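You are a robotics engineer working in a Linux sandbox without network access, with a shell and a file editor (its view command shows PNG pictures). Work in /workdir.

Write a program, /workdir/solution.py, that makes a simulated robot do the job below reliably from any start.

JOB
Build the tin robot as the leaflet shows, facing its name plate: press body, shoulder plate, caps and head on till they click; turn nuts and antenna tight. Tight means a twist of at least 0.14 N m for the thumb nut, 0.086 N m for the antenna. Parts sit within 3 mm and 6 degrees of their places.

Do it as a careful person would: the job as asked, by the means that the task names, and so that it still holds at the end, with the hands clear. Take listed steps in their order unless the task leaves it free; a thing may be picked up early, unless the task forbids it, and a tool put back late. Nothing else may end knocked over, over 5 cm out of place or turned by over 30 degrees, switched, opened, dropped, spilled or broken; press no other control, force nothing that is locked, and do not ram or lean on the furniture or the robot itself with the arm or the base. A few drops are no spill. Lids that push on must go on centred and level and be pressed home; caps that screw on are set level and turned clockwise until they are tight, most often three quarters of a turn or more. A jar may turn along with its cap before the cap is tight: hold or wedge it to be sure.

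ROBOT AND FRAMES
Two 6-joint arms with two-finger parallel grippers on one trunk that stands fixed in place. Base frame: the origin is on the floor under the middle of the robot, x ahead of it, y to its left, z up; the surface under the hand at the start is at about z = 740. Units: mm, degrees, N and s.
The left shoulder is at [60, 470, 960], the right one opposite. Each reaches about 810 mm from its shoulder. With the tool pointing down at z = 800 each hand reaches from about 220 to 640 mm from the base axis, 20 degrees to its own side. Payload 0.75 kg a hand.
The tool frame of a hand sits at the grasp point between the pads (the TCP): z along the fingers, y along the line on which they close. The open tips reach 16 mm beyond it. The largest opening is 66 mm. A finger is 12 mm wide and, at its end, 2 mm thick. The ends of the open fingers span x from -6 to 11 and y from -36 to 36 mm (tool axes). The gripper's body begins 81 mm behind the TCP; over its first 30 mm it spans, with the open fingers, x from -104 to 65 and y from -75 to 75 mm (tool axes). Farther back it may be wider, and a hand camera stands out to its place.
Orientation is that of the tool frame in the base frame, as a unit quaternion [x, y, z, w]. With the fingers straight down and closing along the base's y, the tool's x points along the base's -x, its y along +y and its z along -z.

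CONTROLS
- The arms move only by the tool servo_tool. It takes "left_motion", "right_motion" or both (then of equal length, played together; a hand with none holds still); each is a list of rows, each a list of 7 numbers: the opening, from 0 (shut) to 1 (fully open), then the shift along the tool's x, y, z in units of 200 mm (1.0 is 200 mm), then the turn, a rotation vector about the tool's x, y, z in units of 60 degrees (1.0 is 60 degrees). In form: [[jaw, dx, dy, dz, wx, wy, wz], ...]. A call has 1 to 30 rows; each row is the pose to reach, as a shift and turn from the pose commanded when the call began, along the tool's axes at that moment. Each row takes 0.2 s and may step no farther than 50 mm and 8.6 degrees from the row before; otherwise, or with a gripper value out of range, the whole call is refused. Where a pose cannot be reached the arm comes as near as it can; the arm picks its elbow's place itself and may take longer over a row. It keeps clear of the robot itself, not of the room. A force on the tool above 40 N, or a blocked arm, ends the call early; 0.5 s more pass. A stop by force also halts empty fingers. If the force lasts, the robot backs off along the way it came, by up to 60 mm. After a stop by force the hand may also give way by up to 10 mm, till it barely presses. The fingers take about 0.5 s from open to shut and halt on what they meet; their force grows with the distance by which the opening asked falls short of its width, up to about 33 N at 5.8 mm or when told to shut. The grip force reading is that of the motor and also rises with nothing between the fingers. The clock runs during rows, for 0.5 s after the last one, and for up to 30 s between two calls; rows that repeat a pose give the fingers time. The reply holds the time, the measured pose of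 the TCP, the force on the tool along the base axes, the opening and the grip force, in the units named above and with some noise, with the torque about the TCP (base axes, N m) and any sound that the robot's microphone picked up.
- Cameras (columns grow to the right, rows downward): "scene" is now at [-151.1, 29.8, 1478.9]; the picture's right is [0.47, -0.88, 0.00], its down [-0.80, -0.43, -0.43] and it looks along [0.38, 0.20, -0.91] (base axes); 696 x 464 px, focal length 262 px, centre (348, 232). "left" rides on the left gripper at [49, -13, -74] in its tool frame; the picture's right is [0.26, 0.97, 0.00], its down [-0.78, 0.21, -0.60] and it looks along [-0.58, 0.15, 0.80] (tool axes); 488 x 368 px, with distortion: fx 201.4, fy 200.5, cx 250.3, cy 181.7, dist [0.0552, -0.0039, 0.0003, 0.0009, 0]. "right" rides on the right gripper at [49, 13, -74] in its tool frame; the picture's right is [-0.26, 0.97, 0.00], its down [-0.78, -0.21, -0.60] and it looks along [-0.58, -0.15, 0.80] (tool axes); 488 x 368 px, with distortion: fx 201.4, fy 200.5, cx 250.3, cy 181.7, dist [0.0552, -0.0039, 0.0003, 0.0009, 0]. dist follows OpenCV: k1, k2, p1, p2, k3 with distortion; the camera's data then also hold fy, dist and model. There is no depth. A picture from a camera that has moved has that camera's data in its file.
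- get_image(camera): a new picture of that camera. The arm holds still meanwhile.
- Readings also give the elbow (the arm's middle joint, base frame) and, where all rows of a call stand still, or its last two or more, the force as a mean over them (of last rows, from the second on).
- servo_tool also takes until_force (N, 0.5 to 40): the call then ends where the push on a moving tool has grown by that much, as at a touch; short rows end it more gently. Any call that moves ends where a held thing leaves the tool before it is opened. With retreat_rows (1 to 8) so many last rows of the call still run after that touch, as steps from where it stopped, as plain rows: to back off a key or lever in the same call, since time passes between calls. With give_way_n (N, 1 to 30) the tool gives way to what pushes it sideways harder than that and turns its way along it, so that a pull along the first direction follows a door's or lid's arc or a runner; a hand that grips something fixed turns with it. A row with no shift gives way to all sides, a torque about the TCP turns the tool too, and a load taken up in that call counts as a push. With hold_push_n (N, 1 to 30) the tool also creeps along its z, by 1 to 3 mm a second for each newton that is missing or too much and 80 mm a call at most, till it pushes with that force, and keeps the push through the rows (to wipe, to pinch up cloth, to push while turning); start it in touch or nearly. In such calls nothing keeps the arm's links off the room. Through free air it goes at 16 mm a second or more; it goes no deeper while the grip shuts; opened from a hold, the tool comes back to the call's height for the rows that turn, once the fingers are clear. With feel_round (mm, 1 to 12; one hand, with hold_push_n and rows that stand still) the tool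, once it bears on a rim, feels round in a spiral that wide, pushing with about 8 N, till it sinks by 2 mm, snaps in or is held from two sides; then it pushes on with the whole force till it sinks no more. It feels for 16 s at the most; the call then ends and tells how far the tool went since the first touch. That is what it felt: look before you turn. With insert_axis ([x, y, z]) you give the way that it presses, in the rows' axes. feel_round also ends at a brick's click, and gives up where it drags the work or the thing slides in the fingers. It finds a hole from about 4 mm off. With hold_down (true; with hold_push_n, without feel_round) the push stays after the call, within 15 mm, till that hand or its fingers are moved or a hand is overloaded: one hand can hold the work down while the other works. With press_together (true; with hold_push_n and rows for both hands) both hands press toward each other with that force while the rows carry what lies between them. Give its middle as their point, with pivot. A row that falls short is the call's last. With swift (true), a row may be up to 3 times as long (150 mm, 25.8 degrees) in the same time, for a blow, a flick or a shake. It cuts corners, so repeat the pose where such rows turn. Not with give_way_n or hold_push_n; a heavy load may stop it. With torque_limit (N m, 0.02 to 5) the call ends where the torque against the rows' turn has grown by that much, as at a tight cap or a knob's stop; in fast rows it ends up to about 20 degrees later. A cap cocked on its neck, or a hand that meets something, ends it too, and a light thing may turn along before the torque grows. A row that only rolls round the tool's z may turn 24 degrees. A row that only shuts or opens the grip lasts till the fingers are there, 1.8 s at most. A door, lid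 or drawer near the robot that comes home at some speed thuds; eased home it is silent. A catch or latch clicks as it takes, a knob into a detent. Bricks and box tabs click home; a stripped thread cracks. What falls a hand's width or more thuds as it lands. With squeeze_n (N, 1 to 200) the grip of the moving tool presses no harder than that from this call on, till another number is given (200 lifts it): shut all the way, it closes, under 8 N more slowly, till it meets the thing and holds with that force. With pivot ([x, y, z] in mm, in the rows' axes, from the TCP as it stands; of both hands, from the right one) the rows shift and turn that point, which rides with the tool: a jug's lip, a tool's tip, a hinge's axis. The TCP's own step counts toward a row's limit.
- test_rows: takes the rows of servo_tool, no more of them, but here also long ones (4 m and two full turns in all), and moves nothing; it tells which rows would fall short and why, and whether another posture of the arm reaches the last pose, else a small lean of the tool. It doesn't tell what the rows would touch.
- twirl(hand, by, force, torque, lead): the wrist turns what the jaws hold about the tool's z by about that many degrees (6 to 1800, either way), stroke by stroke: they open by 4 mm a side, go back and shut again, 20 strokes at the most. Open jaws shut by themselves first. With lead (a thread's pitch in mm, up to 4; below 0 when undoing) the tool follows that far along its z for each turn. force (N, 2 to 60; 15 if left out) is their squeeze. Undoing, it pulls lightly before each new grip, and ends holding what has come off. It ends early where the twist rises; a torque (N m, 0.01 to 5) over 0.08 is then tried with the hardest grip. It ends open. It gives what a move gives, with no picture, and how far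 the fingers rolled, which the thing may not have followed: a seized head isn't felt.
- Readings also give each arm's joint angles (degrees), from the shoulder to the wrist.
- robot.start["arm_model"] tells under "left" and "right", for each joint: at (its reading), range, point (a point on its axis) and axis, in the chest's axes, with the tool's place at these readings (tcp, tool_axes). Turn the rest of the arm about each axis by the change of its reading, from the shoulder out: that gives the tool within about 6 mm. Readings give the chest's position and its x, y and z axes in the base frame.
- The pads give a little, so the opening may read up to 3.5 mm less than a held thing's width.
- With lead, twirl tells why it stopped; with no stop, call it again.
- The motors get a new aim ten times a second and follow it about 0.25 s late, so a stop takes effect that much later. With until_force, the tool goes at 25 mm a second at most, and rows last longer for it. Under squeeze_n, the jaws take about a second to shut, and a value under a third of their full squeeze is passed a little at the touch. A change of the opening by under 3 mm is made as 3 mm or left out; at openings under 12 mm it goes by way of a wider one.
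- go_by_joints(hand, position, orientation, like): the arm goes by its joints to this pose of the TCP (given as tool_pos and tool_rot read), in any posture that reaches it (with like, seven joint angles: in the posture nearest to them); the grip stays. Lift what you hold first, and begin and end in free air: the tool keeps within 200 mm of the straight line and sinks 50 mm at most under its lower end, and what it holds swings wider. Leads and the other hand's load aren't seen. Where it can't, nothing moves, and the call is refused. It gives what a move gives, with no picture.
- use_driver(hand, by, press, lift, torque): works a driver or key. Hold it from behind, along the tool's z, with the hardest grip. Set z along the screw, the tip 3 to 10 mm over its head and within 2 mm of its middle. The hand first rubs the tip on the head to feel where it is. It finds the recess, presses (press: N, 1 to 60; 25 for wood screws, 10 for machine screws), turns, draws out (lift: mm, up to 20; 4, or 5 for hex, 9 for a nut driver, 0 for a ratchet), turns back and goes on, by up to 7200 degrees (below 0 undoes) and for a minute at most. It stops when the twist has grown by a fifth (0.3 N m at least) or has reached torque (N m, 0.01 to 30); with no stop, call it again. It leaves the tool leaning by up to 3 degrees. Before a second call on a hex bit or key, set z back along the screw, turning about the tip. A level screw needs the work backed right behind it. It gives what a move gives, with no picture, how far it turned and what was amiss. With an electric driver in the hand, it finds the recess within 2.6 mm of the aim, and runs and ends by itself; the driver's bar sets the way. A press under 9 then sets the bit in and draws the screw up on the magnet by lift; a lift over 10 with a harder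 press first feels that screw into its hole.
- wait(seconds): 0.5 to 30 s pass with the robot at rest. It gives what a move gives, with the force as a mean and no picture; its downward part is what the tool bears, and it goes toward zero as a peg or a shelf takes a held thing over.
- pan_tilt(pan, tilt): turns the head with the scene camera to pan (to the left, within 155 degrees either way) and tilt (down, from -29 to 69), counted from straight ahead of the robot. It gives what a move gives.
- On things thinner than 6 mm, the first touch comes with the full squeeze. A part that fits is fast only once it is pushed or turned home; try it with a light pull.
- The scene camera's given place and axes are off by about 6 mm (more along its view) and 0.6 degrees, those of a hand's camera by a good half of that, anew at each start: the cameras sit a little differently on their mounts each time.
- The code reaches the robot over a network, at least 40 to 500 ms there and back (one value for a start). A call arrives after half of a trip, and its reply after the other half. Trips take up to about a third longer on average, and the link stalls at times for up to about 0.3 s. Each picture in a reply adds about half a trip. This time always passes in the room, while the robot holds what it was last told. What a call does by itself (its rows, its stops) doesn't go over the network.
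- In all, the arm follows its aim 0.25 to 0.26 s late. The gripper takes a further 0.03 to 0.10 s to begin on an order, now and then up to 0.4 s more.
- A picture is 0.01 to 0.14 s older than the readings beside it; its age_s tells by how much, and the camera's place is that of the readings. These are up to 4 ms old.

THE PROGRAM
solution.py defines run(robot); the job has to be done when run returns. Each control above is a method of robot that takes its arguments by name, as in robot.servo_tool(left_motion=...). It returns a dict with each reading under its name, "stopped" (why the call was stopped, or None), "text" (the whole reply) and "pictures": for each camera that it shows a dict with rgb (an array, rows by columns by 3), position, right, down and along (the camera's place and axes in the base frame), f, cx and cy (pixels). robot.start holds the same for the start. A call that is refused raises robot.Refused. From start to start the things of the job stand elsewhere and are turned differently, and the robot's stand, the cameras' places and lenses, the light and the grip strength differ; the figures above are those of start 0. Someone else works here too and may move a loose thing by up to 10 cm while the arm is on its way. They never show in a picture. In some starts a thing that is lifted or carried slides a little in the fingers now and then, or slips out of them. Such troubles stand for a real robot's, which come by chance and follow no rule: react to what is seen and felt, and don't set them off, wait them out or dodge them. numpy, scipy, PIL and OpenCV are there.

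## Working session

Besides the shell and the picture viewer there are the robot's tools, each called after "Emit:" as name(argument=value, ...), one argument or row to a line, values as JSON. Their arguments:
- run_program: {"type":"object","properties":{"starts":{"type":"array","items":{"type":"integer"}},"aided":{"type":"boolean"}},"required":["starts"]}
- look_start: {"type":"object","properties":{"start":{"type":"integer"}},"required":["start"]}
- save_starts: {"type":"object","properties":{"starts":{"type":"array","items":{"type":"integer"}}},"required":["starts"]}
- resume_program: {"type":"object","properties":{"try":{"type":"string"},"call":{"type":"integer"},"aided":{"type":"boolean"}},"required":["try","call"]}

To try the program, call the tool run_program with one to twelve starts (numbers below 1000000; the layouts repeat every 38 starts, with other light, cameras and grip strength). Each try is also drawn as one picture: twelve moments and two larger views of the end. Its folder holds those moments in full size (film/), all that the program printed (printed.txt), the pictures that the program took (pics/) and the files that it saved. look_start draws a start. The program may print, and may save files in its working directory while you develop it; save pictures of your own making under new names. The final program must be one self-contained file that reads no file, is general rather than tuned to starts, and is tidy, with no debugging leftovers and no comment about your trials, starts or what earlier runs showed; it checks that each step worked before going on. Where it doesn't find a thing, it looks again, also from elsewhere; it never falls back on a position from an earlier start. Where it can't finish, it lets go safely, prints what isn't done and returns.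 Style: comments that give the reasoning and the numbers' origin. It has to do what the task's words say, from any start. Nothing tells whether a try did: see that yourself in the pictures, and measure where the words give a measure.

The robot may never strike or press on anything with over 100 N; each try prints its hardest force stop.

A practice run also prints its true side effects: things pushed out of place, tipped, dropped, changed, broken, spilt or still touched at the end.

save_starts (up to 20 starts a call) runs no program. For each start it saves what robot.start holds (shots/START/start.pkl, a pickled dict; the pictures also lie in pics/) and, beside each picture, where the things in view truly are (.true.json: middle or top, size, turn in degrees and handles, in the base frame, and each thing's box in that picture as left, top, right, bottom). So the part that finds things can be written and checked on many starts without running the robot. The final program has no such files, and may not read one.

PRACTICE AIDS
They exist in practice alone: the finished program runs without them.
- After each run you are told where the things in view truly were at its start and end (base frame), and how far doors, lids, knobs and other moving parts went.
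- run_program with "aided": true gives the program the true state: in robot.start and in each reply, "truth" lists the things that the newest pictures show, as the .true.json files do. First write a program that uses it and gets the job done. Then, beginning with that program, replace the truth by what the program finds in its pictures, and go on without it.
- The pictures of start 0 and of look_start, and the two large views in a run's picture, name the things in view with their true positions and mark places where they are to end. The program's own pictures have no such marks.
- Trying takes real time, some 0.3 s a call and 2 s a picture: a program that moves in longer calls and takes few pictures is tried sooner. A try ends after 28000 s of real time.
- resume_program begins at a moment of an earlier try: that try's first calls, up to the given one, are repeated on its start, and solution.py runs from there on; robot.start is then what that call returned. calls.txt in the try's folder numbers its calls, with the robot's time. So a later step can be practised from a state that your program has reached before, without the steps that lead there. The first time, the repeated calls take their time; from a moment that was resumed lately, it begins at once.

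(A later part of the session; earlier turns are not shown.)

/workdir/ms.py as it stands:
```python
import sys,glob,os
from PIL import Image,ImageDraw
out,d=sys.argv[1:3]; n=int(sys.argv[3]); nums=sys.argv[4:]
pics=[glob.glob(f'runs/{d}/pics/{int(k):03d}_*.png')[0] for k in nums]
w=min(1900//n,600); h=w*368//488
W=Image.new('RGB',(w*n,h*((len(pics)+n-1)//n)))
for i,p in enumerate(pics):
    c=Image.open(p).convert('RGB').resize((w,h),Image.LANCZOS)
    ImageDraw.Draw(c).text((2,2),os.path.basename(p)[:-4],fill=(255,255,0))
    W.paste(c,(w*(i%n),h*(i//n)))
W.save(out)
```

```bash
cd /workdir && cat src/j_job.py; grep -n "def " src/g_find.py src/h_handle.py src/i_build.py src/f_scene.py
```

```text
# ---------------------------------------------------------------------------
# The job: the leaflet's steps in turn, each tried again from a fresh look when it fails.
# ---------------------------------------------------------------------------

class Job(Builder):
    TRIES = 15

    def open_step(self):
        return next((step for step in self.steps if not step.done), None)

    def choose(self, step):
        """The nearest loose part for the step, after a look at the table."""
        kin = [part for part in self.kit if part.kind == step.kind and not part.built]
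        self.take_stock([])
        if not any(part in self.parts for part in kin):
            self.take_stock([part.root for part in kin])
        if not any(part in self.parts for part in kin):
            # What fell may be propped up against something, in a way that no draft explains.
            for point in sorted(self.puzzles, key=lambda point: np.linalg.norm(point - kin[0].root.whence))[:2]:
                self.shove(point, min(kin[0].shape.radius, 40))
            raise Trouble('the %s was not found' % step.kind)
        return min((part for part in kin if part in self.parts), key=lambda part: np.linalg.norm(part.centre - self.left.linkage.shoulder))

    def set_up(self):
        self.take_stock(self.kit)
        if not self.built('stand').guess:
            raise Trouble('the stand was not found')
        self.prepare_site()
        note_stage(self, 'set up')

    def carry_out(self, step):
        """Takes up the step where the last attempt left it."""
        arm, viewers = self.left, []
        if step.begun:
            self.check_stand()
        step.begun = True
        if arm.held and arm.held is not step.part:
            self.put_away(arm)
        if not (step.part and step.part.built):
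            if not arm.held:
                step.part = self.choose(step)
                self.fetch(step.part, self.final_grasps(step))
                arm.clicked = False
                note_stage(self, 'held ' + step.kind)
                if arm.thudded:
                    raise Trouble('something was heard to fall')
            viewers = self.put_on(step)
            if step.finish == 'press':
                self.press(step, self.tool_at(step, 0, self.lead))
            if step.finish == 'screw':
                self.seat(step, [0.3, 0.3, 1, 0.3, 0.3, 1], step.stop)
            else:
                self.leave(step)
        elif step.finish == 'screw':
            if not (self.hover(step) and self.locate(step, [arm])):
                self.look_for(step)
                if not self.hover(step):
                    raise Trouble('the left hand can not get at the %s again' % step.kind)
            self.take_hold(step)
        if step.finish == 'press' and not arm.clicked:
            viewers = []
            self.push_home(step)
        if step.finish == 'screw':
            self.screw(step)
        elif not self.verify(step, viewers):
            self.look_for(step)
        self.park(self.right)
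        step.done = True
        note_stage(self, 'done ' + step.kind)

    def look_for(self, step):
        """The part is not seen in its place. If it isn't on the table either, the light has hidden it."""
        part = step.part
        part.built = False
        self.lose(part)
        self.take_stock([part])
        if part.guess:
            step.done = False
            raise Trouble('the %s has fallen off' % part.kind)
        print('The %s is not clearly seen in its place, but it is nowhere else.' % part.kind)
        self.seat(step, [0.7, 0.7, 1.5, 0.7, 0.7, 2.5])

    def straighten(self):
        """Tightening the antenna swings the head round in its neck; the arms have as much play, and the key works out."""
        for step in reversed(self.steps):
            if step.kind in (*SWINGING, 'key'):
                self.belief.loosen(step.part.guess, [0.7, 0.7, 0.7, 1, 1, 3])
                if not self.verify(step, []) and not step.finish:
                    self.look_for(step)

    def audit(self):
        """Looks the robot over from round about, for what sits loosely on it may have been knocked off."""
        self.check_stand()
        loose, best = [step for step in self.steps if step.done and not step.finish], {}
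        parts = [part for part in self.kit if part.built]
        for arm, yaws in product(self.arms, ((-60, -40, -80), (0, 15, -15), (60, 40, 80))):
            q = self.viewpoint(arm, np.mean([part.centre for part in parts], axis=0), yaws, (30, 45, 15))
            if loose and q is not None and not arm.held:
                self.park(arm.other)
                self.travel(arm, q, Arm.FULL)
                for step in loose:
                    self.belief.loosen(step.part.guess, [0.4, 0.4, 0.1, 0.1, 0.1, 0.5])
                found = self.look([arm], parts, reaches=(8, 4, 2), search=24)
                best.update({step: max(found[step.part], best.get(step, 0)) for step in loose
                             if self.robot_seen and self.seen[step.part] >= 20})
        note('audit', {step.kind: round(share, 2) for step, share in best.items()})
        for step in loose:
            if not (self.verify(step, []) if step.kind == 'key' else best.get(step, 1) > FOUND):
                self.look_for(step)
        self.left.thudded = self.right.thudded = False

    def advance(self):
        """Does the first step that is still open. Returns False if there is none, and a last look finds all in order."""
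        step = self.open_step()
        if step is None or self.left.thudded:
            self.audit()
        if step is None:
            self.straighten()
        else:
            self.carry_out(step)
        return step is not None

    def back_off(self, arm):
        """Draws an empty hand out from between things, along its fingers if it can."""
        if arm.jaw < arm.opening + 2:
            arm.grip(arm.opening + 12)
        if self.gaps(arm, arm.balls(), self.obstacles()).min() < 15:
            for T in (arm.T @ shift(0, 0, -35), raised(arm.T, 35)):
                if arm.posture(T, arm.q, 0.5) is not None:
                    arm.glide(T, step=10)
                    break

    def recover(self, thorough):
        """Brings both hands into free air, empty. What came from the rack can't stand, so it is kept at first."""
        step = self.open_step()
        for arm in self.arms:
            part, feeding = arm.held, False
            if part and step and part is step.part and self.built('stand').guess:
                distance, error = self.whereabouts(step)
                feeding = distance < step.gates[0] + self.HOVER + 3 and np.linalg.norm(error[:3]) < 15
            if part and self.empty(arm):
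                # What left the fingers over its pins has most likely slid down them; that is checked later.
                if feeding:
                    self.seat(step, [0.7, 0.7, 1.5, 0.7, 0.7, 2.5], step.stop * (step.finish == 'screw'))
                else:
                    self.lose(part)
            elif part and arm.stops > 1:
                # A load that keeps the arm from moving has caught on something.
                self.lose(part)
            if not arm.held:
                self.back_off(arm)
            elif feeding:
                self.draw_out(step)
        for arm in self.arms:
            if arm.held and (thorough or arm.held.kind not in RACKED):
                self.put_away(arm)

    def check_stand(self):
        """A mishap may have shifted the stand, so an empty hand's camera measures it anew."""
        stand = self.built('stand')
        if not stand.guess:
            self.take_stock([stand])
        if not stand.guess:
            raise Trouble('the stand was not found')
        for arm in self.arms:
            q = None if arm.held else self.viewpoint(arm, stand.centre, (0, 25, -25, 50, -50), (25, 12, 40))
            if q is not None:
                self.park(arm.other)
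                self.travel(arm, q, Arm.FULL)
                self.belief.loosen(stand.guess, [3, 3, 0, 0, 0, 3])
                self.sight(arm, stand, 24)
                return

    def attempt(self, action):
        for tries in range(self.TRIES):
            self.setbacks = tries
            try:
                if tries:
                    self.recover(tries % 3 == 0)
                return action()
            except (Trouble, ArithmeticError, LookupError, StopIteration, ValueError) as trouble:
                print('Trouble: %s.' % trouble)
                note_error(trouble)
                note_stage(self, 'TROUBLE %s' % trouble)
        raise Trouble('it failed %d times over' % self.TRIES)

    def finish(self):
        self.recover(True)
        for arm in self.arms:
            self.park(arm)

    def run(self):
        try:
            self.attempt(self.set_up)
            if all(self.attempt(self.advance) for _ in range(2 * len(self.steps))):
                raise Trouble('parts keep falling off')
            print('The robot is built.')
        except Trouble as trouble:
            left = [step.kind for step in self.steps if not step.done] or ['the last check']
            print('Giving up, as %s. Not done: %s.' % (trouble, ', '.join(left)))
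        try:
            self.attempt(self.finish)
        except Trouble:
            print('The hands could not be taken clear.')


def run(robot):
    Job(robot).run()
src/g_find.py:7:def grown(mask, by):
src/g_find.py:11:def opened(mask, size):
src/g_find.py:16:def islands(mask):
src/g_find.py:22:def posed(family, P):
src/g_find.py:29:    def __init__(self, picture, C):
src/g_find.py:39:    def ground(self, uv, height=0.0):
src/g_find.py:44:    def pixels(self, points):
src/g_find.py:47:    def paint(self, bodies, window=np.s_[:, :], margin=0.0):
src/g_find.py:57:    def window(self, bodies, samples=999):
src/g_find.py:64:    def gain(self, colour):
src/g_find.py:83:    def __init__(self, part, family, rest, P):
src/g_find.py:86:    def settle(self, view, blob):
src/g_find.py:105:    def move(self, view, uv, P):
src/g_find.py:111:    def sharpen(self, view, fingers):
src/g_find.py:120:    def show(self, view, fitted):
src/g_find.py:131:    def reversed(self, view):
src/g_find.py:137:    def same(self, other):
src/g_find.py:143:    def lead_over(self, other, view):
src/g_find.py:162:    def family(self, root):
src/g_find.py:165:    def missing(self):
src/g_find.py:168:    def identify(self, view, blob, fingers):
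src/g_find.py:197:    def beyond_table(self, points):
src/g_find.py:200:    def scan(self, arm, point, hunches):
src/g_find.py:227:        def blobs(mask):
src/g_find.py:257:    def adopt(self, arm, draft, seen):
src/g_find.py:281:    def way_round(self, arm, part, family):
src/g_find.py:295:    def read_faces(self, arm, part):
src/g_find.py:302:        def tints(F, points, steepest):
src/g_find.py:310:        def patch(F, width, height, contrast):
src/g_find.py:317:        def domed(F):
src/g_find.py:334:    def viewpoint(self, arm, point, yaws, pitches):
src/g_find.py:344:    def inspect(self, point, aside=False):
src/g_find.py:368:    def overview(self):
src/g_find.py:378:    def map_table(self, view):
src/g_find.py:394:    def calibrate(self, view):
src/g_find.py:404:    def gone(self, view, part):
src/g_find.py:411:    def leads(self, view):
src/g_find.py:418:    def blind_spots(self, view):
src/g_find.py:429:    def search(self, view, needed):
src/g_find.py:434:        def fresh(points, done):
src/g_find.py:452:    def take_stock(self, needed):
src/g_find.py:481:    def seek(self, arm, part):
src/h_handle.py:18:    def __init__(self, centre, axis, width, final=True, room=22.0, pad=PAD, flat=False, short=0.0):
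src/h_handle.py:59:    def __init__(self, grip, spin, tilt, skew=0, slew=0, up=Z, room=None):
src/h_handle.py:69:def grasps(kind):
src/h_handle.py:77:    def fits(grasp):
src/h_handle.py:89:    def tool_for(self, P, grasp):
src/h_handle.py:95:    def room(self, arm, part, P, grasp, obstacles):
src/h_handle.py:115:    def has_way(self, arm, part, P, grasp, obstacles):
src/h_handle.py:123:    def holds(self, arm, part, P, obstacles, options):
src/h_handle.py:143:    def best_holds(self, arm, part, obstacles, options, count=8):
src/h_handle.py:146:    def spots(self, part, arm, obstacles):
src/h_handle.py:169:    def places(self, arm, part, grasp, up, spot, obstacles):
src/h_handle.py:186:    def next_move(self, part, finals, keep_out=(), ignored=()):
src/h_handle.py:199:        def upright(grasp, lean=40):
src/h_handle.py:204:        def can(arms, P, options):
src/h_handle.py:208:        def nearer(P):
src/h_handle.py:242:    def sight(self, arm, part, search):
src/h_handle.py:262:    def close_on(self, arm, part, grasp):
src/h_handle.py:305:    def pick(self, arm, part, grasp):
src/h_handle.py:321:    def empty(self, arm):
src/h_handle.py:325:    def gauge(self, viewers, part, beside=(), enough=0.62):
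src/h_handle.py:355:    def let_go(self, arm, gape, back):
src/h_handle.py:361:    def lowered(self, arm, P):
src/h_handle.py:367:    def feel_down(self, arm):
src/h_handle.py:378:    def set_down(self, arm, P):
src/h_handle.py:410:    def put_away(self, arm):
src/h_handle.py:429:    def shove(self, point, radius):
src/h_handle.py:455:    def rake_from(self, part):
src/h_handle.py:474:    def drawn_in(self, arm, T):
src/h_handle.py:478:    def rake(self, part, arm, T):
src/h_handle.py:494:    def dislodge(self, part):
src/h_handle.py:504:    def loose(self):
src/h_handle.py:507:    def upright_grasps(self, part):
src/h_handle.py:510:    def make_room(self, part, finals, keep_out):
src/h_handle.py:522:    def fetch(self, part, finals, keep_out=(), may_clear=True):
src/i_build.py:11:    def __init__(self, kind, host, seat, gates, finish=None, stop=0.0, torque=0.0, way=-Z):
src/i_build.py:45:    def __init__(self, shape):
src/i_build.py:48:    def gaps(self, points, radii):
src/i_build.py:56:    def __init__(self, robot):
src/i_build.py:60:    def built(self, kind):
src/i_build.py:63:    def corridor(self, start, end):
src/i_build.py:68:    def within(self, part, shapes):
src/i_build.py:72:    def rack_gap(self, *corners):
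src/i_build.py:85:    def choose_site(self):
src/i_build.py:122:    def drag_stand(self, site):
src/i_build.py:128:        def aslant(grasp):
src/i_build.py:151:    def survey_stand(self):
src/i_build.py:165:    def prepare_site(self):
src/i_build.py:180:    def clear_shadow(self):
src/i_build.py:199:    def goal(self, step, distance=0.0, spin=0.0):
src/i_build.py:203:    def stroke(self, step, H, grip, spin, spare):
src/i_build.py:220:    def best_spin(self, step, H, grip, spare):
src/i_build.py:224:    def final_grasps(self, step):
src/i_build.py:226:        def serves(grip, spin, tilt):
src/i_build.py:233:    def tool_at(self, step, distance, offset=np.zeros(6)):
src/i_build.py:238:    def whereabouts(self, step):
src/i_build.py:245:    def push(self, step):
src/i_build.py:248:    def neighbours(self, step):
src/i_build.py:254:    def line_up(self, step, viewers, distance):
src/i_build.py:267:    def peck(self, step, gate, offset):
src/i_build.py:280:    def enter(self, step, gate, viewers):
src/i_build.py:288:        def near(points):
src/i_build.py:307:    def slide(self, step, distance):
src/i_build.py:312:    def present(self, part):
src/i_build.py:322:    def approach(self, step):
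src/i_build.py:340:    def feed(self, step, viewers):
src/i_build.py:355:    def corner_first(self, step, slope):
src/i_build.py:359:        def poses(side):
src/i_build.py:367:    def tuck_motor(self, step):
src/i_build.py:380:    def tuck_panel(self, step):
src/i_build.py:392:    def put_on(self, step):
src/i_build.py:416:    def pull(self, step):
src/i_build.py:430:    def draw_out(self, step):
src/i_build.py:439:    def seat(self, step, spread, distance=0.0):
src/i_build.py:444:    def leave(self, step):
src/i_build.py:450:    def locate(self, step, viewers):
src/i_build.py:472:    def misfit(self, step):
src/i_build.py:482:    def hover(self, step):
src/i_build.py:496:    def take_hold(self, step):
src/i_build.py:500:    def nudge(self, step, excess):
src/i_build.py:512:    def measure(self, step):
src/i_build.py:522:    def verify(self, step, viewers):
src/i_build.py:542:    def take_off(self, step):
src/i_build.py:554:    def follow_stand(self, step, spin):
src/i_build.py:561:    def screw(self, step):
src/i_build.py:607:    def tighten(self, step):
src/i_build.py:623:    def press(self, step, T):
src/i_build.py:637:    def push_home(self, step):
src/f_scene.py:7:def downward(point, yaw=0.0, pitch=0.0):
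src/f_scene.py:12:def raised(T, height):
src/f_scene.py:19:    def __init__(self, kind):
src/f_scene.py:30:    def chain(self):
src/f_scene.py:35:    def root(self):
src/f_scene.py:39:    def T(self):
src/f_scene.py:43:    def centre(self):
src/f_scene.py:48:    def __init__(self, robot):
src/f_scene.py:62:    def parts(self):
src/f_scene.py:66:    def first(self, kind):
src/f_scene.py:69:    def put(self, part, host, T, spread, about=None):
src/f_scene.py:80:    def lay(self, part, T, slack=3.0, spin=4.0):
src/f_scene.py:84:    def forget(self, part):
src/f_scene.py:90:    def lose(self, part):
src/f_scene.py:98:    def fingers(self, viewer, arm, weight=0.0):
src/f_scene.py:102:    def place_camera(self, arm):
src/f_scene.py:116:    def sightings(self, viewer, wanted):
src/f_scene.py:124:    def snap(self, viewer, parts, reach):
src/f_scene.py:148:    def fit(self, viewers, parts, reaches=(6, 3, 2), search=0):
src/f_scene.py:153:        def attempt(chosen):
src/f_scene.py:188:    def look(self, viewers, parts, **how):
src/f_scene.py:193:    def aimed(self, arm, point, axes, distance, spot=(0, -0.2)):
src/f_scene.py:199:    def obstacles(self, skip=()):
src/f_scene.py:203:    def load(self, arm):
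src/f_scene.py:207:    def gaps(self, arm, balls, obstacles, others=None):
src/f_scene.py:222:    def free(self, arm, corners, obstacles, margin, ends=(0, -1), others=None):
src/f_scene.py:236:    def exits(self, arm, q, height, obstacles, margin, others=None):
src/f_scene.py:253:    def route(self, arm, goal):
src/f_scene.py:266:    def travel(self, arm, goal, jaw=None):
src/f_scene.py:293:    def rest_posture(self, arm):
src/f_scene.py:298:    def parked(self, arm):
src/f_scene.py:301:    def park(self, arm):
src/f_scene.py:308:    def watch(self, viewer, point, subjects, worker_postures=()):
```

```bash
cd /workdir && ls runs/093_start256/pics | grep png | awk -F_ '$1>=540 && $1<=720' | tr '\n' ' '; grep -n "left the tool" runs/093_start256/calls.txt | cut -c1-200 | head; head -5 runs/093_start256/calls.txt | cut -c1-300
```

```text
546_left.png 547_scene.png 551_left.png 555_left.png 558_left.png 562_left.png 563_right.png 566_left.png 567_right.png 576_left.png 577_right.png 580_scene.png 583_left.png 592_left.png 593_scene.png 596_scene.png 598_left.png 600_left.png 602_left.png 606_left.png 613_left.png 615_left.png 617_left.png 619_left.png 622_right.png 624_right.png 627_right.png 630_left.png 631_scene.png 634_scene.png 636_left.png 638_left.png 640_left.png 643_left.png 645_left.png 648_left.png 651_left.png 653_left.png 657_left.png 660_left.png 667_left.png 671_left.png 673_left.png 676_left.png 677_right.png 683_left.png 684_right.png 687_left.png 688_right.png 690_scene.png 694_left.png 698_left.png 701_right.png 703_left.png 707_left.png 708_right.png 712_left.png 713_right.png 1 4.7 s go_by_joints
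2 7.1 s servo_tool
3 8.0 s go_by_joints
4 10.0 s servo_tool
5 11.1 s pan_tilt
```

```bash
cd /workdir && python ms.py m1.png 093_start256 5 583 592 598 600 602 606 613 615 617 619 622 624 627 630 636 638 640 643 645 648 651 653 657 660 667 671 673 676 683 687; grep -c "note" solution.py; sed -n 75,195p src/g_find.py; sed -n 255,333p src/g_find.py
```

```text
0
                gain = 0.3 + like(colour) * (1 - self.pit) - (0.7 if colour == STEEL else 1.3) * self.bare
            self.gains[colour] = gain.astype(np.float32)
        return self.gains[colour]


class Draft:
    """One answer to what a blob is: a part with its riders, at the pose P."""

    def __init__(self, part, family, rest, P):
        self.part, self.family, self.rest, self.P = part, family, rest, P

    def settle(self, view, blob):
        """Slides the draft to where it explains the most. Returns False if its size or main colour rules it out."""
        # The first pass only centres it, since its size in the picture changes with its place.
        for nudges in ([0], np.linspace(-0.4, 0.4, 9)):
            bodies = posed(self.family, self.P)
            window = view.window(bodies, 3 * len(nudges) + 10)
            colours, area = view.paint(bodies, window), window[0].step ** 2
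            uv, colours = view.grid[window][colours >= 0], colours[colours >= 0]
            main = np.bincount(np.r_[colours, TABLE]).argmax()
            # Of a steel part, the blob may hold no more than the face that doesn't mirror the table.
            if not (0.35 < len(uv) * area / len(blob) < (5 if main == STEEL else 2.8)
                    and view.picture.likeness(main)[blob[:, 1], blob[:, 0]].mean() > 0.12):
                return False
            shifts = blob.mean(0) - uv.mean(0) + np.array(list(product(nudges, nudges))) * math.sqrt(len(uv) * area)
            gains = area * sum(sample(view.gain(c), uv[colours == c][:, None] + shifts).sum(0) for c in np.unique(colours))
            self.gain = gains.max()
            self.move(view, view.pixels(apply(self.P, self.part.shape.centre)) + shifts[gains.argmax()], self.P)
        return True

    def move(self, view, uv, P):
        """Lays the draft on the table with its middle at a pixel, turned as P is."""
        M = P @ inv(self.rest)
        spot = view.ground(uv, apply(self.rest, self.part.shape.centre)[2] - TABLE_Z)[0]
        self.P = shift(*spot[:2]) @ turn(Z, heading([M[0, 0] + M[1, 1], M[1, 0] - M[0, 1]])) @ self.rest

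    def sharpen(self, view, fingers):
        """Fits the draft's edges, with some freedom off the table for a camera that isn't calibrated yet."""
        middle = shift(*apply(self.P, self.part.shape.centre))
        guess = Guess(middle)
        sightings = [Sighting(view.picture, shape, [inv(view.C), guess, inv(middle) @ T]) for T, shape in posed(self.family, self.P)]
        Belief((guess, [4, 4, 5, 2, 2, 9])).fit(sightings + fingers, (8, 4, 2))
        self.support = max(s.support for s in sightings)
        self.show(view, guess.value @ inv(middle) @ self.P)

    def show(self, view, fitted):
        """Paints the draft at the pose that was fitted, and sums up what the picture says for it."""
        self.fitted, bodies = fitted, posed(self.family, fitted)
        self.move(view, view.pixels(apply(fitted, self.part.shape.centre)), fitted)
        window = view.window(bodies)
        self.colours = np.full(view.green.shape, -1)
        self.colours[window] = view.paint(bodies, window)
        self.gain = sum(view.gain(c)[self.colours == c].sum() for c in np.unique(self.colours) if c >= 0)
        self.quality = self.gain / 1.3 / max((self.colours >= 0).sum(), 1)
        return self

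    def reversed(self, view):
        """The draft turned end for end within the same outline, so that only its marks can tell the two apart."""
        middle = self.part.shape.centre
        fitted = self.fitted @ shift(*middle) @ turn(self.rest[2, :3], 180) @ shift(*-middle)
        return Draft(self.part, self.family, self.rest, None).show(view, fitted)

    def same(self, other):
        if other.rest is not self.rest:
            return False
        times = 360 / repeat(self.part.kind, self.rest[2, :3])
        return abs(wrap(heading((self.P @ inv(other.P))[:3, 0]) * times)) / times < 20

    def lead_over(self, other, view):
        """How many pixels speak for this draft against the other, leaving out slivers along the edges."""
        differ = opened(self.colours != other.colours, 2)
        own, rival = self.colours[differ], other.colours[differ]
        # Brightness counts for a third, as it changes with the shade.
        mine, theirs, seen = (tint * [1, 1, 0.3] for tint in (TINTS[own], TINTS[rival], view.picture.tint[differ]))
        votes = ((2 * seen - mine - theirs) * (mine - theirs)).sum(1) / (((mine - theirs) ** 2).sum(1) + 1e-6)
        holes = (own == HOLE) * 1 - (rival == HOLE)
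        return np.where(holes, holes * (2 * view.pit[differ] - 1), np.clip(votes, -1, 1)).sum()


class Finder(Scene):
    # Till the parts are found, the hands stay above the tallest of them, the stand's rods.
    UNKNOWN = (shift(500, 0, TABLE_Z), Shape(box(1000, 2000, 0, 100, BLACK)))
    SURE = 12       # A wrong draft leads by a few pixels at the most.
    sought = ()     # The parts that the last search did not find.
    puzzles = ()    # The places at which it saw something that it could not make out.
    scene_error = np.eye(4)     # The scene camera's true pose in the frame of its given one.

    def family(self, root):
        return [(inv(root.T) @ part.T, part.shape) for part in self.kit if part.root is root]

    def missing(self):
        return [part for part in self.kit if part.host is None and not part.guess]

    def identify(self, view, blob, fingers):
        """The draft that explains the blob best, with its lead over the next best; None if there is none."""
        ways = {(part.kind, *max(tuple((S[:3, :3] @ up).round(1)) for S in half_turns(part.kind))): (part, up)
                for part in self.kit if part.host is None for up in part.ups}
        drafts = []
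        for part, up in ways.values():
            family, rest = self.family(part), resting(part.shape, up)
            for yaw in range(0, repeat(part.kind, up), 15):
                draft = Draft(part, family, rest, None)
                draft.move(view, blob.mean(0), turn(Z, yaw) @ rest)
                if draft.settle(view, blob):
                    drafts.append(draft)
                elif yaw == 0:
                    break
        best = []
        for draft in sorted(drafts, key=lambda draft: -draft.gain):
            if (sum(other.rest is draft.rest for other in best) < 4 and len(best) < 12 + 3 * len(draft.part.ups)
                    and draft.gain > 0.4 * max([other.gain for other in best] + [0]) and not any(map(draft.same, best))):
                best.append(draft)
        for draft in best:
            draft.sharpen(view, fingers)
        best = sorted((draft for draft in best if draft.support > 0.45), key=lambda draft: -draft.gain)
        best[1:1] = [draft.reversed(view) for draft in best[:1]]
        best = [draft for k, draft in enumerate(best) if not any(map(draft.same, best[:k]))]
        for draft in best:
            draft.lead = min((draft.lead_over(other, view) for other in best if other is not draft), default=99)
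        note_drafts(view, blob, best)
        return max(best, key=lambda draft: draft.lead, default=None)
        return next((spot for _, spot, wanted in blobs(rest) if wanted and self.missing()), None)

    def adopt(self, arm, draft, seen):
        """Takes the draft for a known part of its kind that should be near there, or else for a missing one."""
        kin = [part for part in self.kit if part.kind == draft.part.kind and part.host is None and part not in seen]
        spot = apply(draft.P, draft.part.shape.centre)
        kin = [part for part in kin if part.guess and np.linalg.norm(part.centre - spot) < 45] + [part for part in kin if not part.guess]
        if not kin:
            return None
        part, saved = kin[0], self.belief.save()
        before, ups = dict(vars(part)), draft.part.ups
        self.lay(part, draft.P, 25, 10)
        part.ups = ups      # A later view may still overrule this one.
        family = [member for member in self.kit if member.root is part]
        if part.kind in ('stand', 'rack'):
            draft.lead = self.way_round(arm, part, family)
        # The right shape has some 70 to 85 % of its edges in the picture, a wrong one up to 55 %.
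        if self.fit([arm], family, (4, 2))[part] > 0.6:
            part.doubted = not part.built
            if part.kind in HALF_TURNS and (ties := len(self.read_faces(arm, part))) > 1:
                draft.lead = min(draft.lead, self.SURE - ties)
            return part
        self.belief.restore(saved)
        vars(part).update(before)
        return None

    def way_round(self, arm, part, family):
        """The stand's plate and the rack's block are alike end for end, and steel takes on the colours round it.

        So the edges decide which way they face. Returns by how much; a wrong way wins by 6 points at the most."""
        start, ways, scores = self.belief.save(), [part.links, part.links + [turn(Z, 180)]], []
        for part.links in ways:
            sightings = self.sightings(arm, family)
            self.belief.fit(sightings, (4, 2))
            scores.append(sum((2 * s.support - 1) * s.seen for s in sightings))
            self.belief.restore(start)
        part.links = ways[np.argmax(scores)]
        note('  way round', part.kind, *scores)
        return np.ptp(scores)

    def read_faces(self, arm, part):
        """Gives the part the half turn that its faces speak for. Returns the turns that are still as likely."""
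        ways = [S for S in half_turns(part.kind) if np.max(np.dot(part.ups, (part.T @ S)[2, :3])) > 0.9]
        own, *others = sightings = self.sightings(arm, [part])
        for s in sightings:
            s.place()

        def tints(F, points, steepest):
            """Those of the points in the plane F that the camera sees, and their tints."""
            P = apply(F, np.c_[points, np.zeros(len(points))])
            uv, distance = arm.picture.project(P), np.linalg.norm(P, axis=1)
            nearest = np.min([s.cast(P / distance[:, None], 2.0)[0] for s in others], axis=0)
            seen = (nearest > distance - 1) & arm.picture.inside(uv) & (angle_between(F[:3, 2], -F[:3, 3]) < steepest)
            return points[seen], sample(arm.picture.tint, uv)[seen]

        def patch(F, width, height, contrast):
            points, tint = tints(F, np.array(list(product(*[np.arange(-5 - s / 2, 6 + s / 2) for s in (width, height)]))), 75)
            within, warmth = (np.abs(points) <= [width / 2, height / 2]).all(1), tint[:, 0] - tint[:, 1]
            if min(within.sum(), (~within).sum()) < 0.5 * width * height:
                return 0
            return np.sign(warmth[within].mean() - np.median(warmth[~within]) - contrast)

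        def domed(F):
            # The crown's top is a little domed and mirrors the lamps as streaks. Seen from above, they leave 0.05
            # or more over a smooth fit of its tint; its flat bottom leaves 0.012 at the most.
            face = np.array([p for p in product(range(-13, 14), repeat=2) if 5.5 < math.hypot(*p) < 13])
            points, tint = tints(F, face, 50)
            if len(points) < 0.95 * len(face) or abs(part.T[2, 2]) < 0.9:
                return 0
            A = np.c_[np.ones(len(points)), points, points ** 2, points.prod(1)]
            left = np.std(tint[:, 0] - A @ np.linalg.lstsq(A, tint[:, 0], rcond=None)[0])
            return 1 if left > 0.035 else -1 if left < 0.015 else 0

        votes = [domed(own.T @ S @ shift(0, 0, 10)) if part.kind == 'crown' else
                 sum(patch(own.T @ S @ at, *rest) for at, *rest in PATCHES[part.kind]) for S in ways]
        note('  faces', part.kind, *votes)
        part.links = part.links + [ways[np.argmax(votes)]]
        return [S for S, vote in zip(ways, votes) if vote == max(votes)]
```

View /workdir/m1.png

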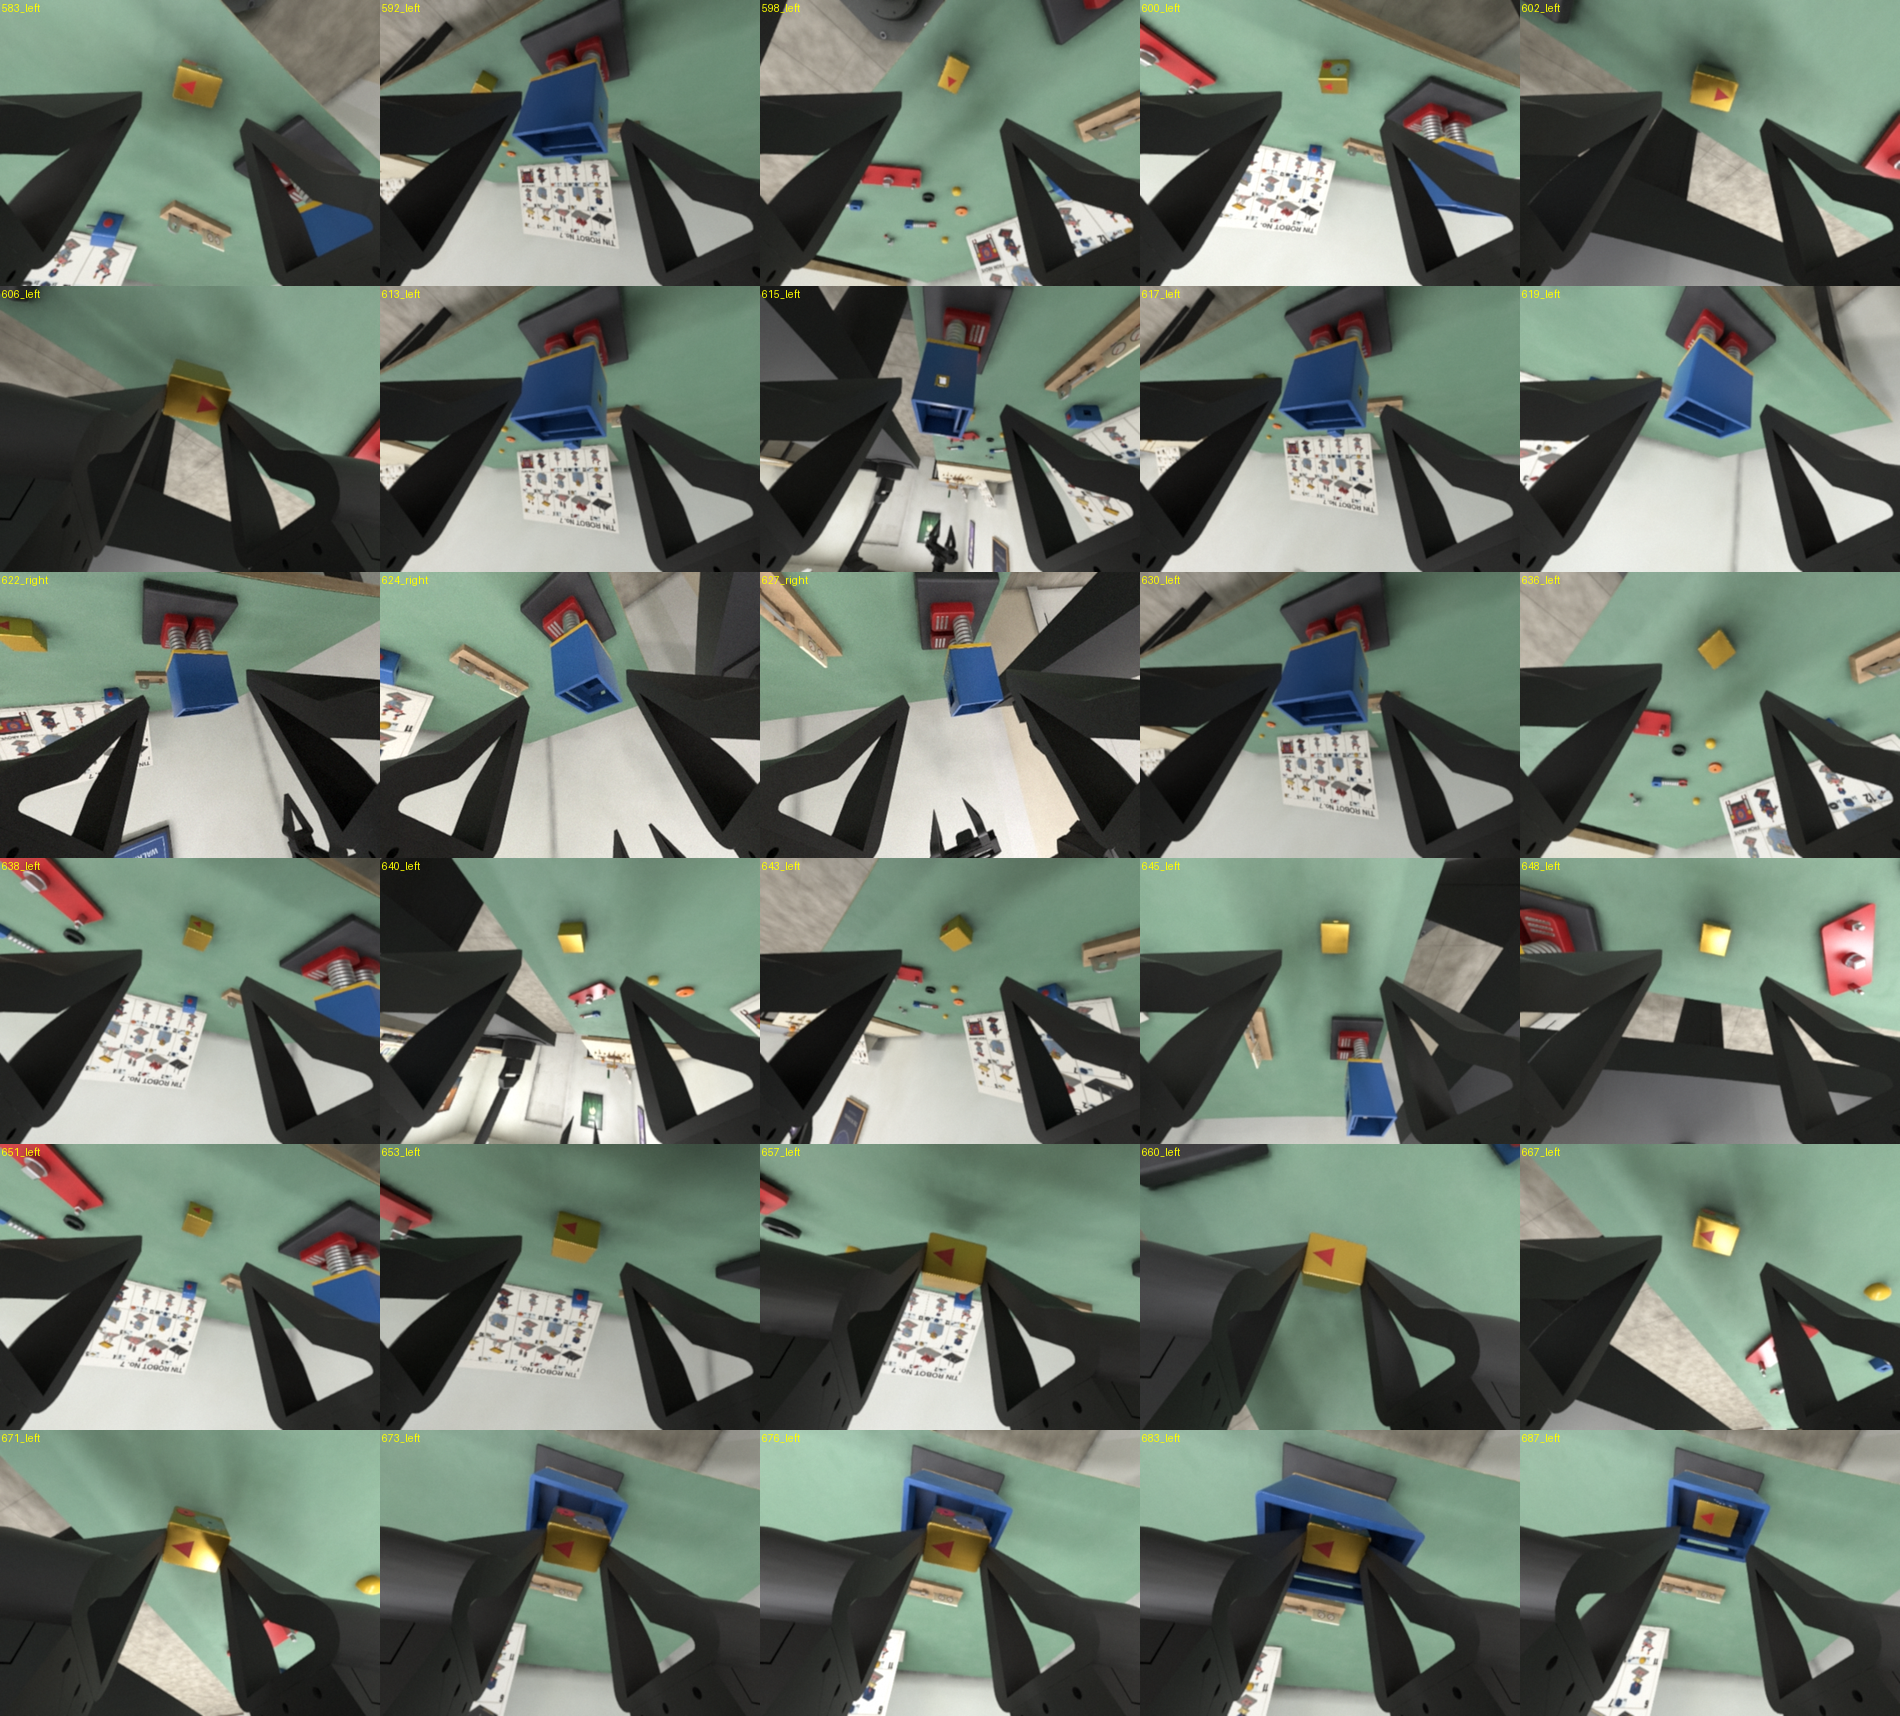

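```bash
cd /workdir; grep -n "HALF_TURNS\|read_faces\|PATCHES\|half_turns\|doubted" src/*.py; sed -n 186,428p src/h_handle.py
```

```text
src/b_parts.py:105:HALF_TURNS = {'body': (X, Y, Z), 'head': (Z,), 'crown': (Y,)}
src/b_parts.py:108:PATCHES = {'body': [(shift(0, -28, 14) @ FRONT, 40, 12, 0.11), (shift(40, 3.8, 47.5) @ RIGHT, 13, 13, 0.23)],
src/b_parts.py:122:def half_turns(kind):
src/b_parts.py:124:    return [np.eye(4)] + [middle @ turn(axis, 180) @ inv(middle) for axis in HALF_TURNS.get(kind, ())]
src/b_parts.py:131:    return 180 if kind in ENDS_ALIKE or any(abs(axis @ up) > 0.9 for axis in HALF_TURNS.get(kind, ())) else 360
src/f_scene.py:25:        self.doubted = False                    # Whether its place rests on one picture alone.
src/g_find.py:170:        ways = {(part.kind, *max(tuple((S[:3, :3] @ up).round(1)) for S in half_turns(part.kind))): (part, up)
src/g_find.py:213:                    if part.doubted and found[part] < FOUND:
src/g_find.py:216:                    part.doubted = found[part] < FOUND + 0.15 * part.doubted
src/g_find.py:273:            part.doubted = not part.built
src/g_find.py:274:            if part.kind in HALF_TURNS and (ties := len(self.read_faces(arm, part))) > 1:
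src/g_find.py:295:    def read_faces(self, arm, part):
src/g_find.py:297:        ways = [S for S in half_turns(part.kind) if np.max(np.dot(part.ups, (part.T @ S)[2, :3])) > 0.9]
src/g_find.py:329:                 sum(patch(own.T @ S @ at, *rest) for at, *rest in PATCHES[part.kind]) for S in ways]
src/g_find.py:440:            doubted = fresh([part.centre for part in self.parts if part.doubted and part.host is None], checked)
src/g_find.py:441:            points = sorted(leads or doubted, key=lambda p: np.linalg.norm(p - visited[-1]))
src/g_find.py:447:            note('lead', points[0], len(leads), len(doubted), [part.kind for part in self.missing()][:4])
src/g_find.py:448:            aside = bool(doubted and not leads)
src/h_handle.py:260:        part.doubted = False
src/i_build.py:399:            if part.kind in PATCHES and not np.allclose(self.read_faces(viewers[-1], part)[0], np.eye(4)):
    def next_move(self, part, finals, keep_out=(), ignored=()):
        """The arm and the grasp for the part's next move, and where to set it down (None: it stays in the hand).

        `finals` are the grasps that the part can go on with. With `keep_out`, it only has to leave those shapes.
        Returns None if no move gains anything."""
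        obstacles = self.obstacles([part, part.host, *ignored])
        if not keep_out:
            for _, grasp in self.best_holds(self.left, part, obstacles, finals):
                if self.has_way(self.left, part, part.T, grasp, obstacles):
                    return self.left, grasp, None
        up, later, every = part.T[2, :3], self.obstacles([part]) + list(keep_out), grasps(part.kind)
        righting = [grasp for grasp in every if grasp.H[2, 2] < -math.cos(52 * RAD)]

        def upright(grasp, lean=40):
            # Where the hand would have to lean by over 45 degrees, the part is set down aslant and rocks upright.
            way = -grasp.H[:3, 2]
            return turn(np.cross(Z, way), angle_between(way, Z) - lean)[:3, 2] if way[2] < 0.7 else Z

        def can(arms, P, options):
            return any(self.has_way(arm, part, P, grasp, later) for arm in arms
                       for _, grasp in islice(self.holds(arm, part, P, later, options), 3))

        def nearer(P):
            reach, was = (np.linalg.norm((T[:3, 3] - self.left.linkage.shoulder)[:2]) for T in (P, part.T))
            return (up[2] < 0.9 or bool(keep_out) or reach < was - 40
                    or can([self.left], P, every[::7]) and not can([self.left], part.T, every))

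        # In the order of how much a move gains: which grasps serve, which way is up then, and what must hold there.
        aims = [(righting, upright, lambda P: can([self.left], P, finals)), (righting, upright, nearer)]
        if part.kind in RACKED and up[2] < 0.9:
            aims = [(every, lambda grasp: up, lambda P: can([self.left], P, finals))]
        if up[2] < -0.5:
            # What lies upside down is first set on its side; what can't stand there, aslant on an edge, to tip upright.
            lean = 40 if any(abs(rest[2]) < 0.2 for rest in RESTS[part.kind]) else 52
            aims.append(([g for g in every if 0.5 < g.H[2, 2] < 0.65], lambda grasp: upright(grasp, lean), lambda P: True))
        if up[2] < 0.9:
            aims.append((every, lambda grasp: up, lambda P: can(self.arms, P, righting)))
        slewed = (Grasp(g.grip, g.spin, g.tilt, 0, slew, up) for g in every for slew in (0, -15, 15, -30, 30, -45, 45)
                  if abs(g.across @ up) < 0.1 and g.H[:3, 2] @ up < -0.5 and (part.kind not in RACKED or not slew) and part.host is None)
        aims.append((slewed, lambda grasp: up, lambda P: can(self.arms, P, righting)))
        for options, upward, serves in aims:
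            options = list(options)
            picks = [(cost, arm, grasp) for arm in self.arms for cost, grasp in self.best_holds(arm, part, obstacles, options)]
            # A hand that leans reaches farther, so such grasps are tried too, after the best.
            picks += [(cost + 100, arm, grasp) for arm in self.arms for cost, grasp in
                      self.best_holds(arm, part, obstacles, [g for g in options if abs(g.tilt) >= 30], 4)]
            spots = {arm: self.spots(part, arm, later) for arm in {pick[1] for pick in picks}}
            for first, last in ((0, 4), (4, 30)):
                for _, arm, grasp in sorted(picks, key=lambda pick: pick[0]):
                    for spot in spots[arm][first:last] if self.has_way(arm, part, part.T, grasp, obstacles) else []:
                        tries = 1 if REPEAT.get(part.kind) == ROUND and upward(grasp) is Z else 5
                        for P in islice(self.places(arm, part, grasp, upward(grasp), spot, later), tries):
                            if serves(settled(part.shape, P)) and self.has_way(arm, part, P, grasp, later):
                                return arm, grasp, P
        return None

    def sight(self, arm, part, search):
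        """Measures a part from where the hand is. One that was slid or rocked upright may have turned by some 20 degrees."""
        self.belief.loosen(part.guess, [1, 1, 0, 0, 0, 1.5] if part.host is None else np.full(6, 0.3))
        together = [part] + [other for other in self.parts if other.root is part.root and other is not part]
        arm.shoot()
        start = self.belief.save()
        for angle in (0, -12, 12, -24, 24) if part.host is None else (0,):
            if angle:
                self.belief.restore(start)
                self.belief.loosen(part.guess, [10, 10, 0, 0, 0, 6])
                part.guess.move([0, 0, 0, 0, 0, angle])
            # Close up, half of the stand's edges are lost in what its rods mirror.
            if self.fit([arm], together, (8, 4, 2), 24 if angle else search)[part] > (0.65 if angle else FOUND + 0.1 * (not part.built)):
                break
        else:
            if part.built and part.host:
                raise Trouble('the %s is not seen in its place' % part.kind)
            self.seek(arm, part)
        part.doubted = False

    def close_on(self, arm, part, grasp):
        """Grips the part. Returns False, with the hand still empty, if the part isn't where it was."""
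        planned, grip = part.T, grasp.grip
        self.park(arm.other)
        self.travel(arm, arm.posture(self.tool_for(planned, grasp) @ shift(0, 0, -self.BACK), None, 0.5), Arm.FULL)
        for search in (24, 0, 0):
            before = part.T
            self.sight(arm, part, search)
            T = self.tool_for(part.T, grasp)
            if np.linalg.norm(part.centre - apply(planned, part.shape.centre)) > 25:
                part.misses = 0         # Someone has moved it, which is not the grasp's fault.
                return False
            if not self.room(arm, part, part.T, grasp, self.obstacles([part, part.host])):
                return False
            change = to_step(inv(before) @ part.T)
            if np.linalg.norm(change[:3]) < 3 and np.linalg.norm(change[3:]) < 6:
                break
            arm.glide(T @ shift(0, 0, -35))
        part.ups = RESTS[part.kind]
        # On a part that lies flat, the fingertips brush the table.
        T = raised(T, -2 * grip.flat)
        arm.land(T @ shift(0, 0, -30), T, 5, grasp.gape, not grip.flat)
        miss = to_step(inv(T) @ arm.T)
        note('  grasp miss', miss, arm.force, arm.bias)
        if miss[2] < -4 - grip.flat:
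            arm.glide(T @ shift(0, 0, -self.BACK))
            raise Trouble('the fingers met something on the way to the %s' % part.kind)
        arm.grip(0)
        for height in (2, 4):
            # Fingers that stay too wide have caught a wider step of the part, just below the grip.
            if arm.opening > grip.width + 1.5 and not grasp.slew and not grip.flat:
                note('  too wide', arm.opening)
                arm.grip(grasp.gape)
                arm.land(raised(T, height + 8), raised(T, height), 3)
                arm.grip(0)
        # The pads give, so the opening reads up to 3.5 mm under the width.
        if not max(grip.width - 5, 0.3) < arm.opening < (grasp.gape - 3 if grasp.slew else grip.width + 1.5):
            width = arm.opening
            arm.grip(grasp.gape)
            arm.glide(arm.T @ shift(0, 0, -self.BACK))
            raise Trouble('the fingers shut to %.1f mm on the %s' % (width, part.kind))
        return True

    def pick(self, arm, part, grasp):
        part.misses += 1
        if not self.close_on(arm, part, grasp):
            return False
        # The shutting fingers centre the part and square it up.
        held, grip = inv(arm.T) @ part.T, grasp.grip
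        middle, across = apply(held, grip.centre), held[:3, :3] @ grasp.across
        squared = turn(np.cross(across, Y), angle_between(across, Y) * (0.6 if grasp.slew and grip.width > 5 else 1))
        held = shift(middle[0], 0, middle[2]) @ squared @ shift(*-middle) @ held
        self.put(part, arm, held, [1.2, 0.3, 0.8, 1.5, 2, 1], grip.pad)
        arm.grasp, arm.stops, arm.failures = grasp, 0, 0
        arm.glide(raised(arm.T, 30), step=10)
        self.gauge([arm], part)
        part.misses = 0
        return True

    def empty(self, arm):
        width = arm.grasp.grip.width
        return arm.opening < max(min(width - 6, 0.7 * width), 0.3)

    def gauge(self, viewers, part, beside=(), enough=0.62):
        """Measures how the part sits in the hand. Till `enough` of its edges are found, it tries slides and swings."""
        arm = part.host
        if self.empty(arm):
            raise Trouble('the %s has left the fingers' % part.kind)
        if arm.grasp.slew:
            return
        for viewer in viewers:
            viewer.shoot()
        self.belief.loosen(part.guess, [0.6, 0.1, 0.6, 0.5, 1, 0.3])
        start, results = self.belief.save(), []
        slides = [(0, 0, 0)] + [(x, z, a) for a in (0, -12, 12) for x, z in ((0, 4), (4, 2), (-4, 2), (0, 8), (0, -4))]
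        for x, z, angle in slides:
            self.belief.restore(start)
            if results:
                self.belief.loosen(part.guess, [2, 0.5, 2, 2, 6, 2])
                part.guess.move([x, 0, z, 0, angle, 0])
            results.append((self.fit(viewers, [part, *beside], (8, 4, 2))[part], self.belief.save()))
            if results[-1][0] > enough:
                break
            # The hand's own camera sees what is held by its thin side edge on, so it can't tell more.
            if len(results) == 1 and (part in self.hidden or viewers == [arm] and part.kind in RACKED and arm.opening < 5):
                return
        found, best = max(results, key=lambda result: result[0] + 0.08 * (result is results[0]))
        self.belief.restore(best)
        note('  in hand', to_step(arm.grasp.H @ inv(arm.T) @ part.T), arm.opening)
        # Against a background of its own colour a part shows few edges, so one that was seen before is given more credit.
        if found < (0.75 * FOUND if beside else FOUND):
            raise Trouble('the %s is not seen in the fingers' % part.kind)

    def let_go(self, arm, gape, back):
        """Opens the fingers and draws them back, or else up."""
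        arm.grip(gape)
        ways = [arm.T @ shift(0, 0, -back), raised(arm.T, back), arm.T @ shift(0, 0, -back / 2)]
        arm.glide(next((T for T in ways if arm.posture(T, arm.q, 1.0) is not None), ways[-1]), step=12)

    def lowered(self, arm, P):
        """The part's pose P, turned about the upright so that the hand keeps the heading that was planned for it."""
        M = P @ arm.grasp.H @ inv(arm.T) @ arm.held.T @ inv(P)
        middle = shift(*apply(P, arm.held.shape.centre))
        return middle @ turn(Z, heading([M[0, 0] + M[1, 1], M[1, 0] - M[0, 1]])) @ inv(middle) @ P

    def feel_down(self, arm):
        """Lowers a part that sits in the fingers nobody knows how, till it keeps the soft arm from following."""
        top, part = arm.T, arm.held
        for depth in range(4, 60, 4):
            arm.glide(raised(top, -depth), step=4)
            if arm.T[2, 3] > top[2, 3] - depth + 3:
                break
        note('  felt down', depth, arm.force)
        self.lose(part)
        self.let_go(arm, arm.opening + 20, self.BACK)

    def set_down(self, arm, P):
        part = arm.held
        self.park(arm.other)
        start = arm.posture(raised(self.lowered(arm, P) @ inv(part.T) @ arm.T, 25), None, 0.5)
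        if start is None:
            raise Trouble('the %s can not be set down as it is held' % part.kind)
        self.travel(arm, start)
        try:
            self.gauge([arm], part)
        except Trouble:
            if not self.empty(arm):
                self.feel_down(arm)
            raise
        P = self.lowered(arm, P)
        T = P @ inv(part.T) @ arm.T
        # It is aimed 1 mm into the table, so that the part surely stands before the fingers open.
        arm.land(raised(T, 15), raised(T, -1), 3, free=False)
        note('  set down miss', to_step(inv(T) @ arm.T), arm.force)
        P = shift(*((part.centre - apply(P, part.shape.centre)) * [1, 1, 0])) @ P
        self.lay(part, settled(part.shape, P), 2, 3)
        self.let_go(arm, arm.grasp.gape, self.BACK)
        # What was held askew has swung in the fingers, what can't stand has tipped over, and a thin part may have.
        if part.kind in RACKED:
            part.ups = RESTS[part.kind]
        if (arm.grasp.slew or 0.17 < part.T[2, 2] < 0.9
                or part.kind in RACKED and self.look([arm], [part], reaches=(8, 4, 2), search=12)[part] < 0.58):
            point = part.centre
            self.lose(part)
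            self.inspect(point)
            if not part.guess:
                raise Trouble('the %s was not seen again after it was set down' % part.kind)

    def put_away(self, arm):
        """Sets down what the hand holds, with as little turning as may be. If that has failed twice,
        the part is lowered by feel: over a free spot if there is a way to one, or else where it is."""
        part, obstacles = arm.held, self.obstacles()
        spots, arm.grasp = self.spots(part, arm, obstacles), copy(arm.grasp)
        arm.grasp.H, arm.failures = inv(part.T) @ arm.T, arm.failures + 1
        ups = sorted(RESTS[part.kind], key=lambda up: -up @ part.T[2, :3])
        for up, spot in product(ups, spots[arm.failures - 1:] if arm.failures < 3 else []):
            for P in self.places(arm, part, arm.grasp, up, spot, obstacles):
                return self.set_down(arm, P)
        height = TABLE_Z + 30 + max(self.load(arm)[:, 2].max(), 16)
        postures = (arm.posture(downward([*spot, height], heading(spot - arm.linkage.shoulder[:2]))) for spot in spots)
        for q in islice((q for q in postures if q is not None), 2):
            if self.route(arm, q) is not None:
                self.travel(arm, q)
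                break
        part.misses = 2
        self.feel_down(arm)
```

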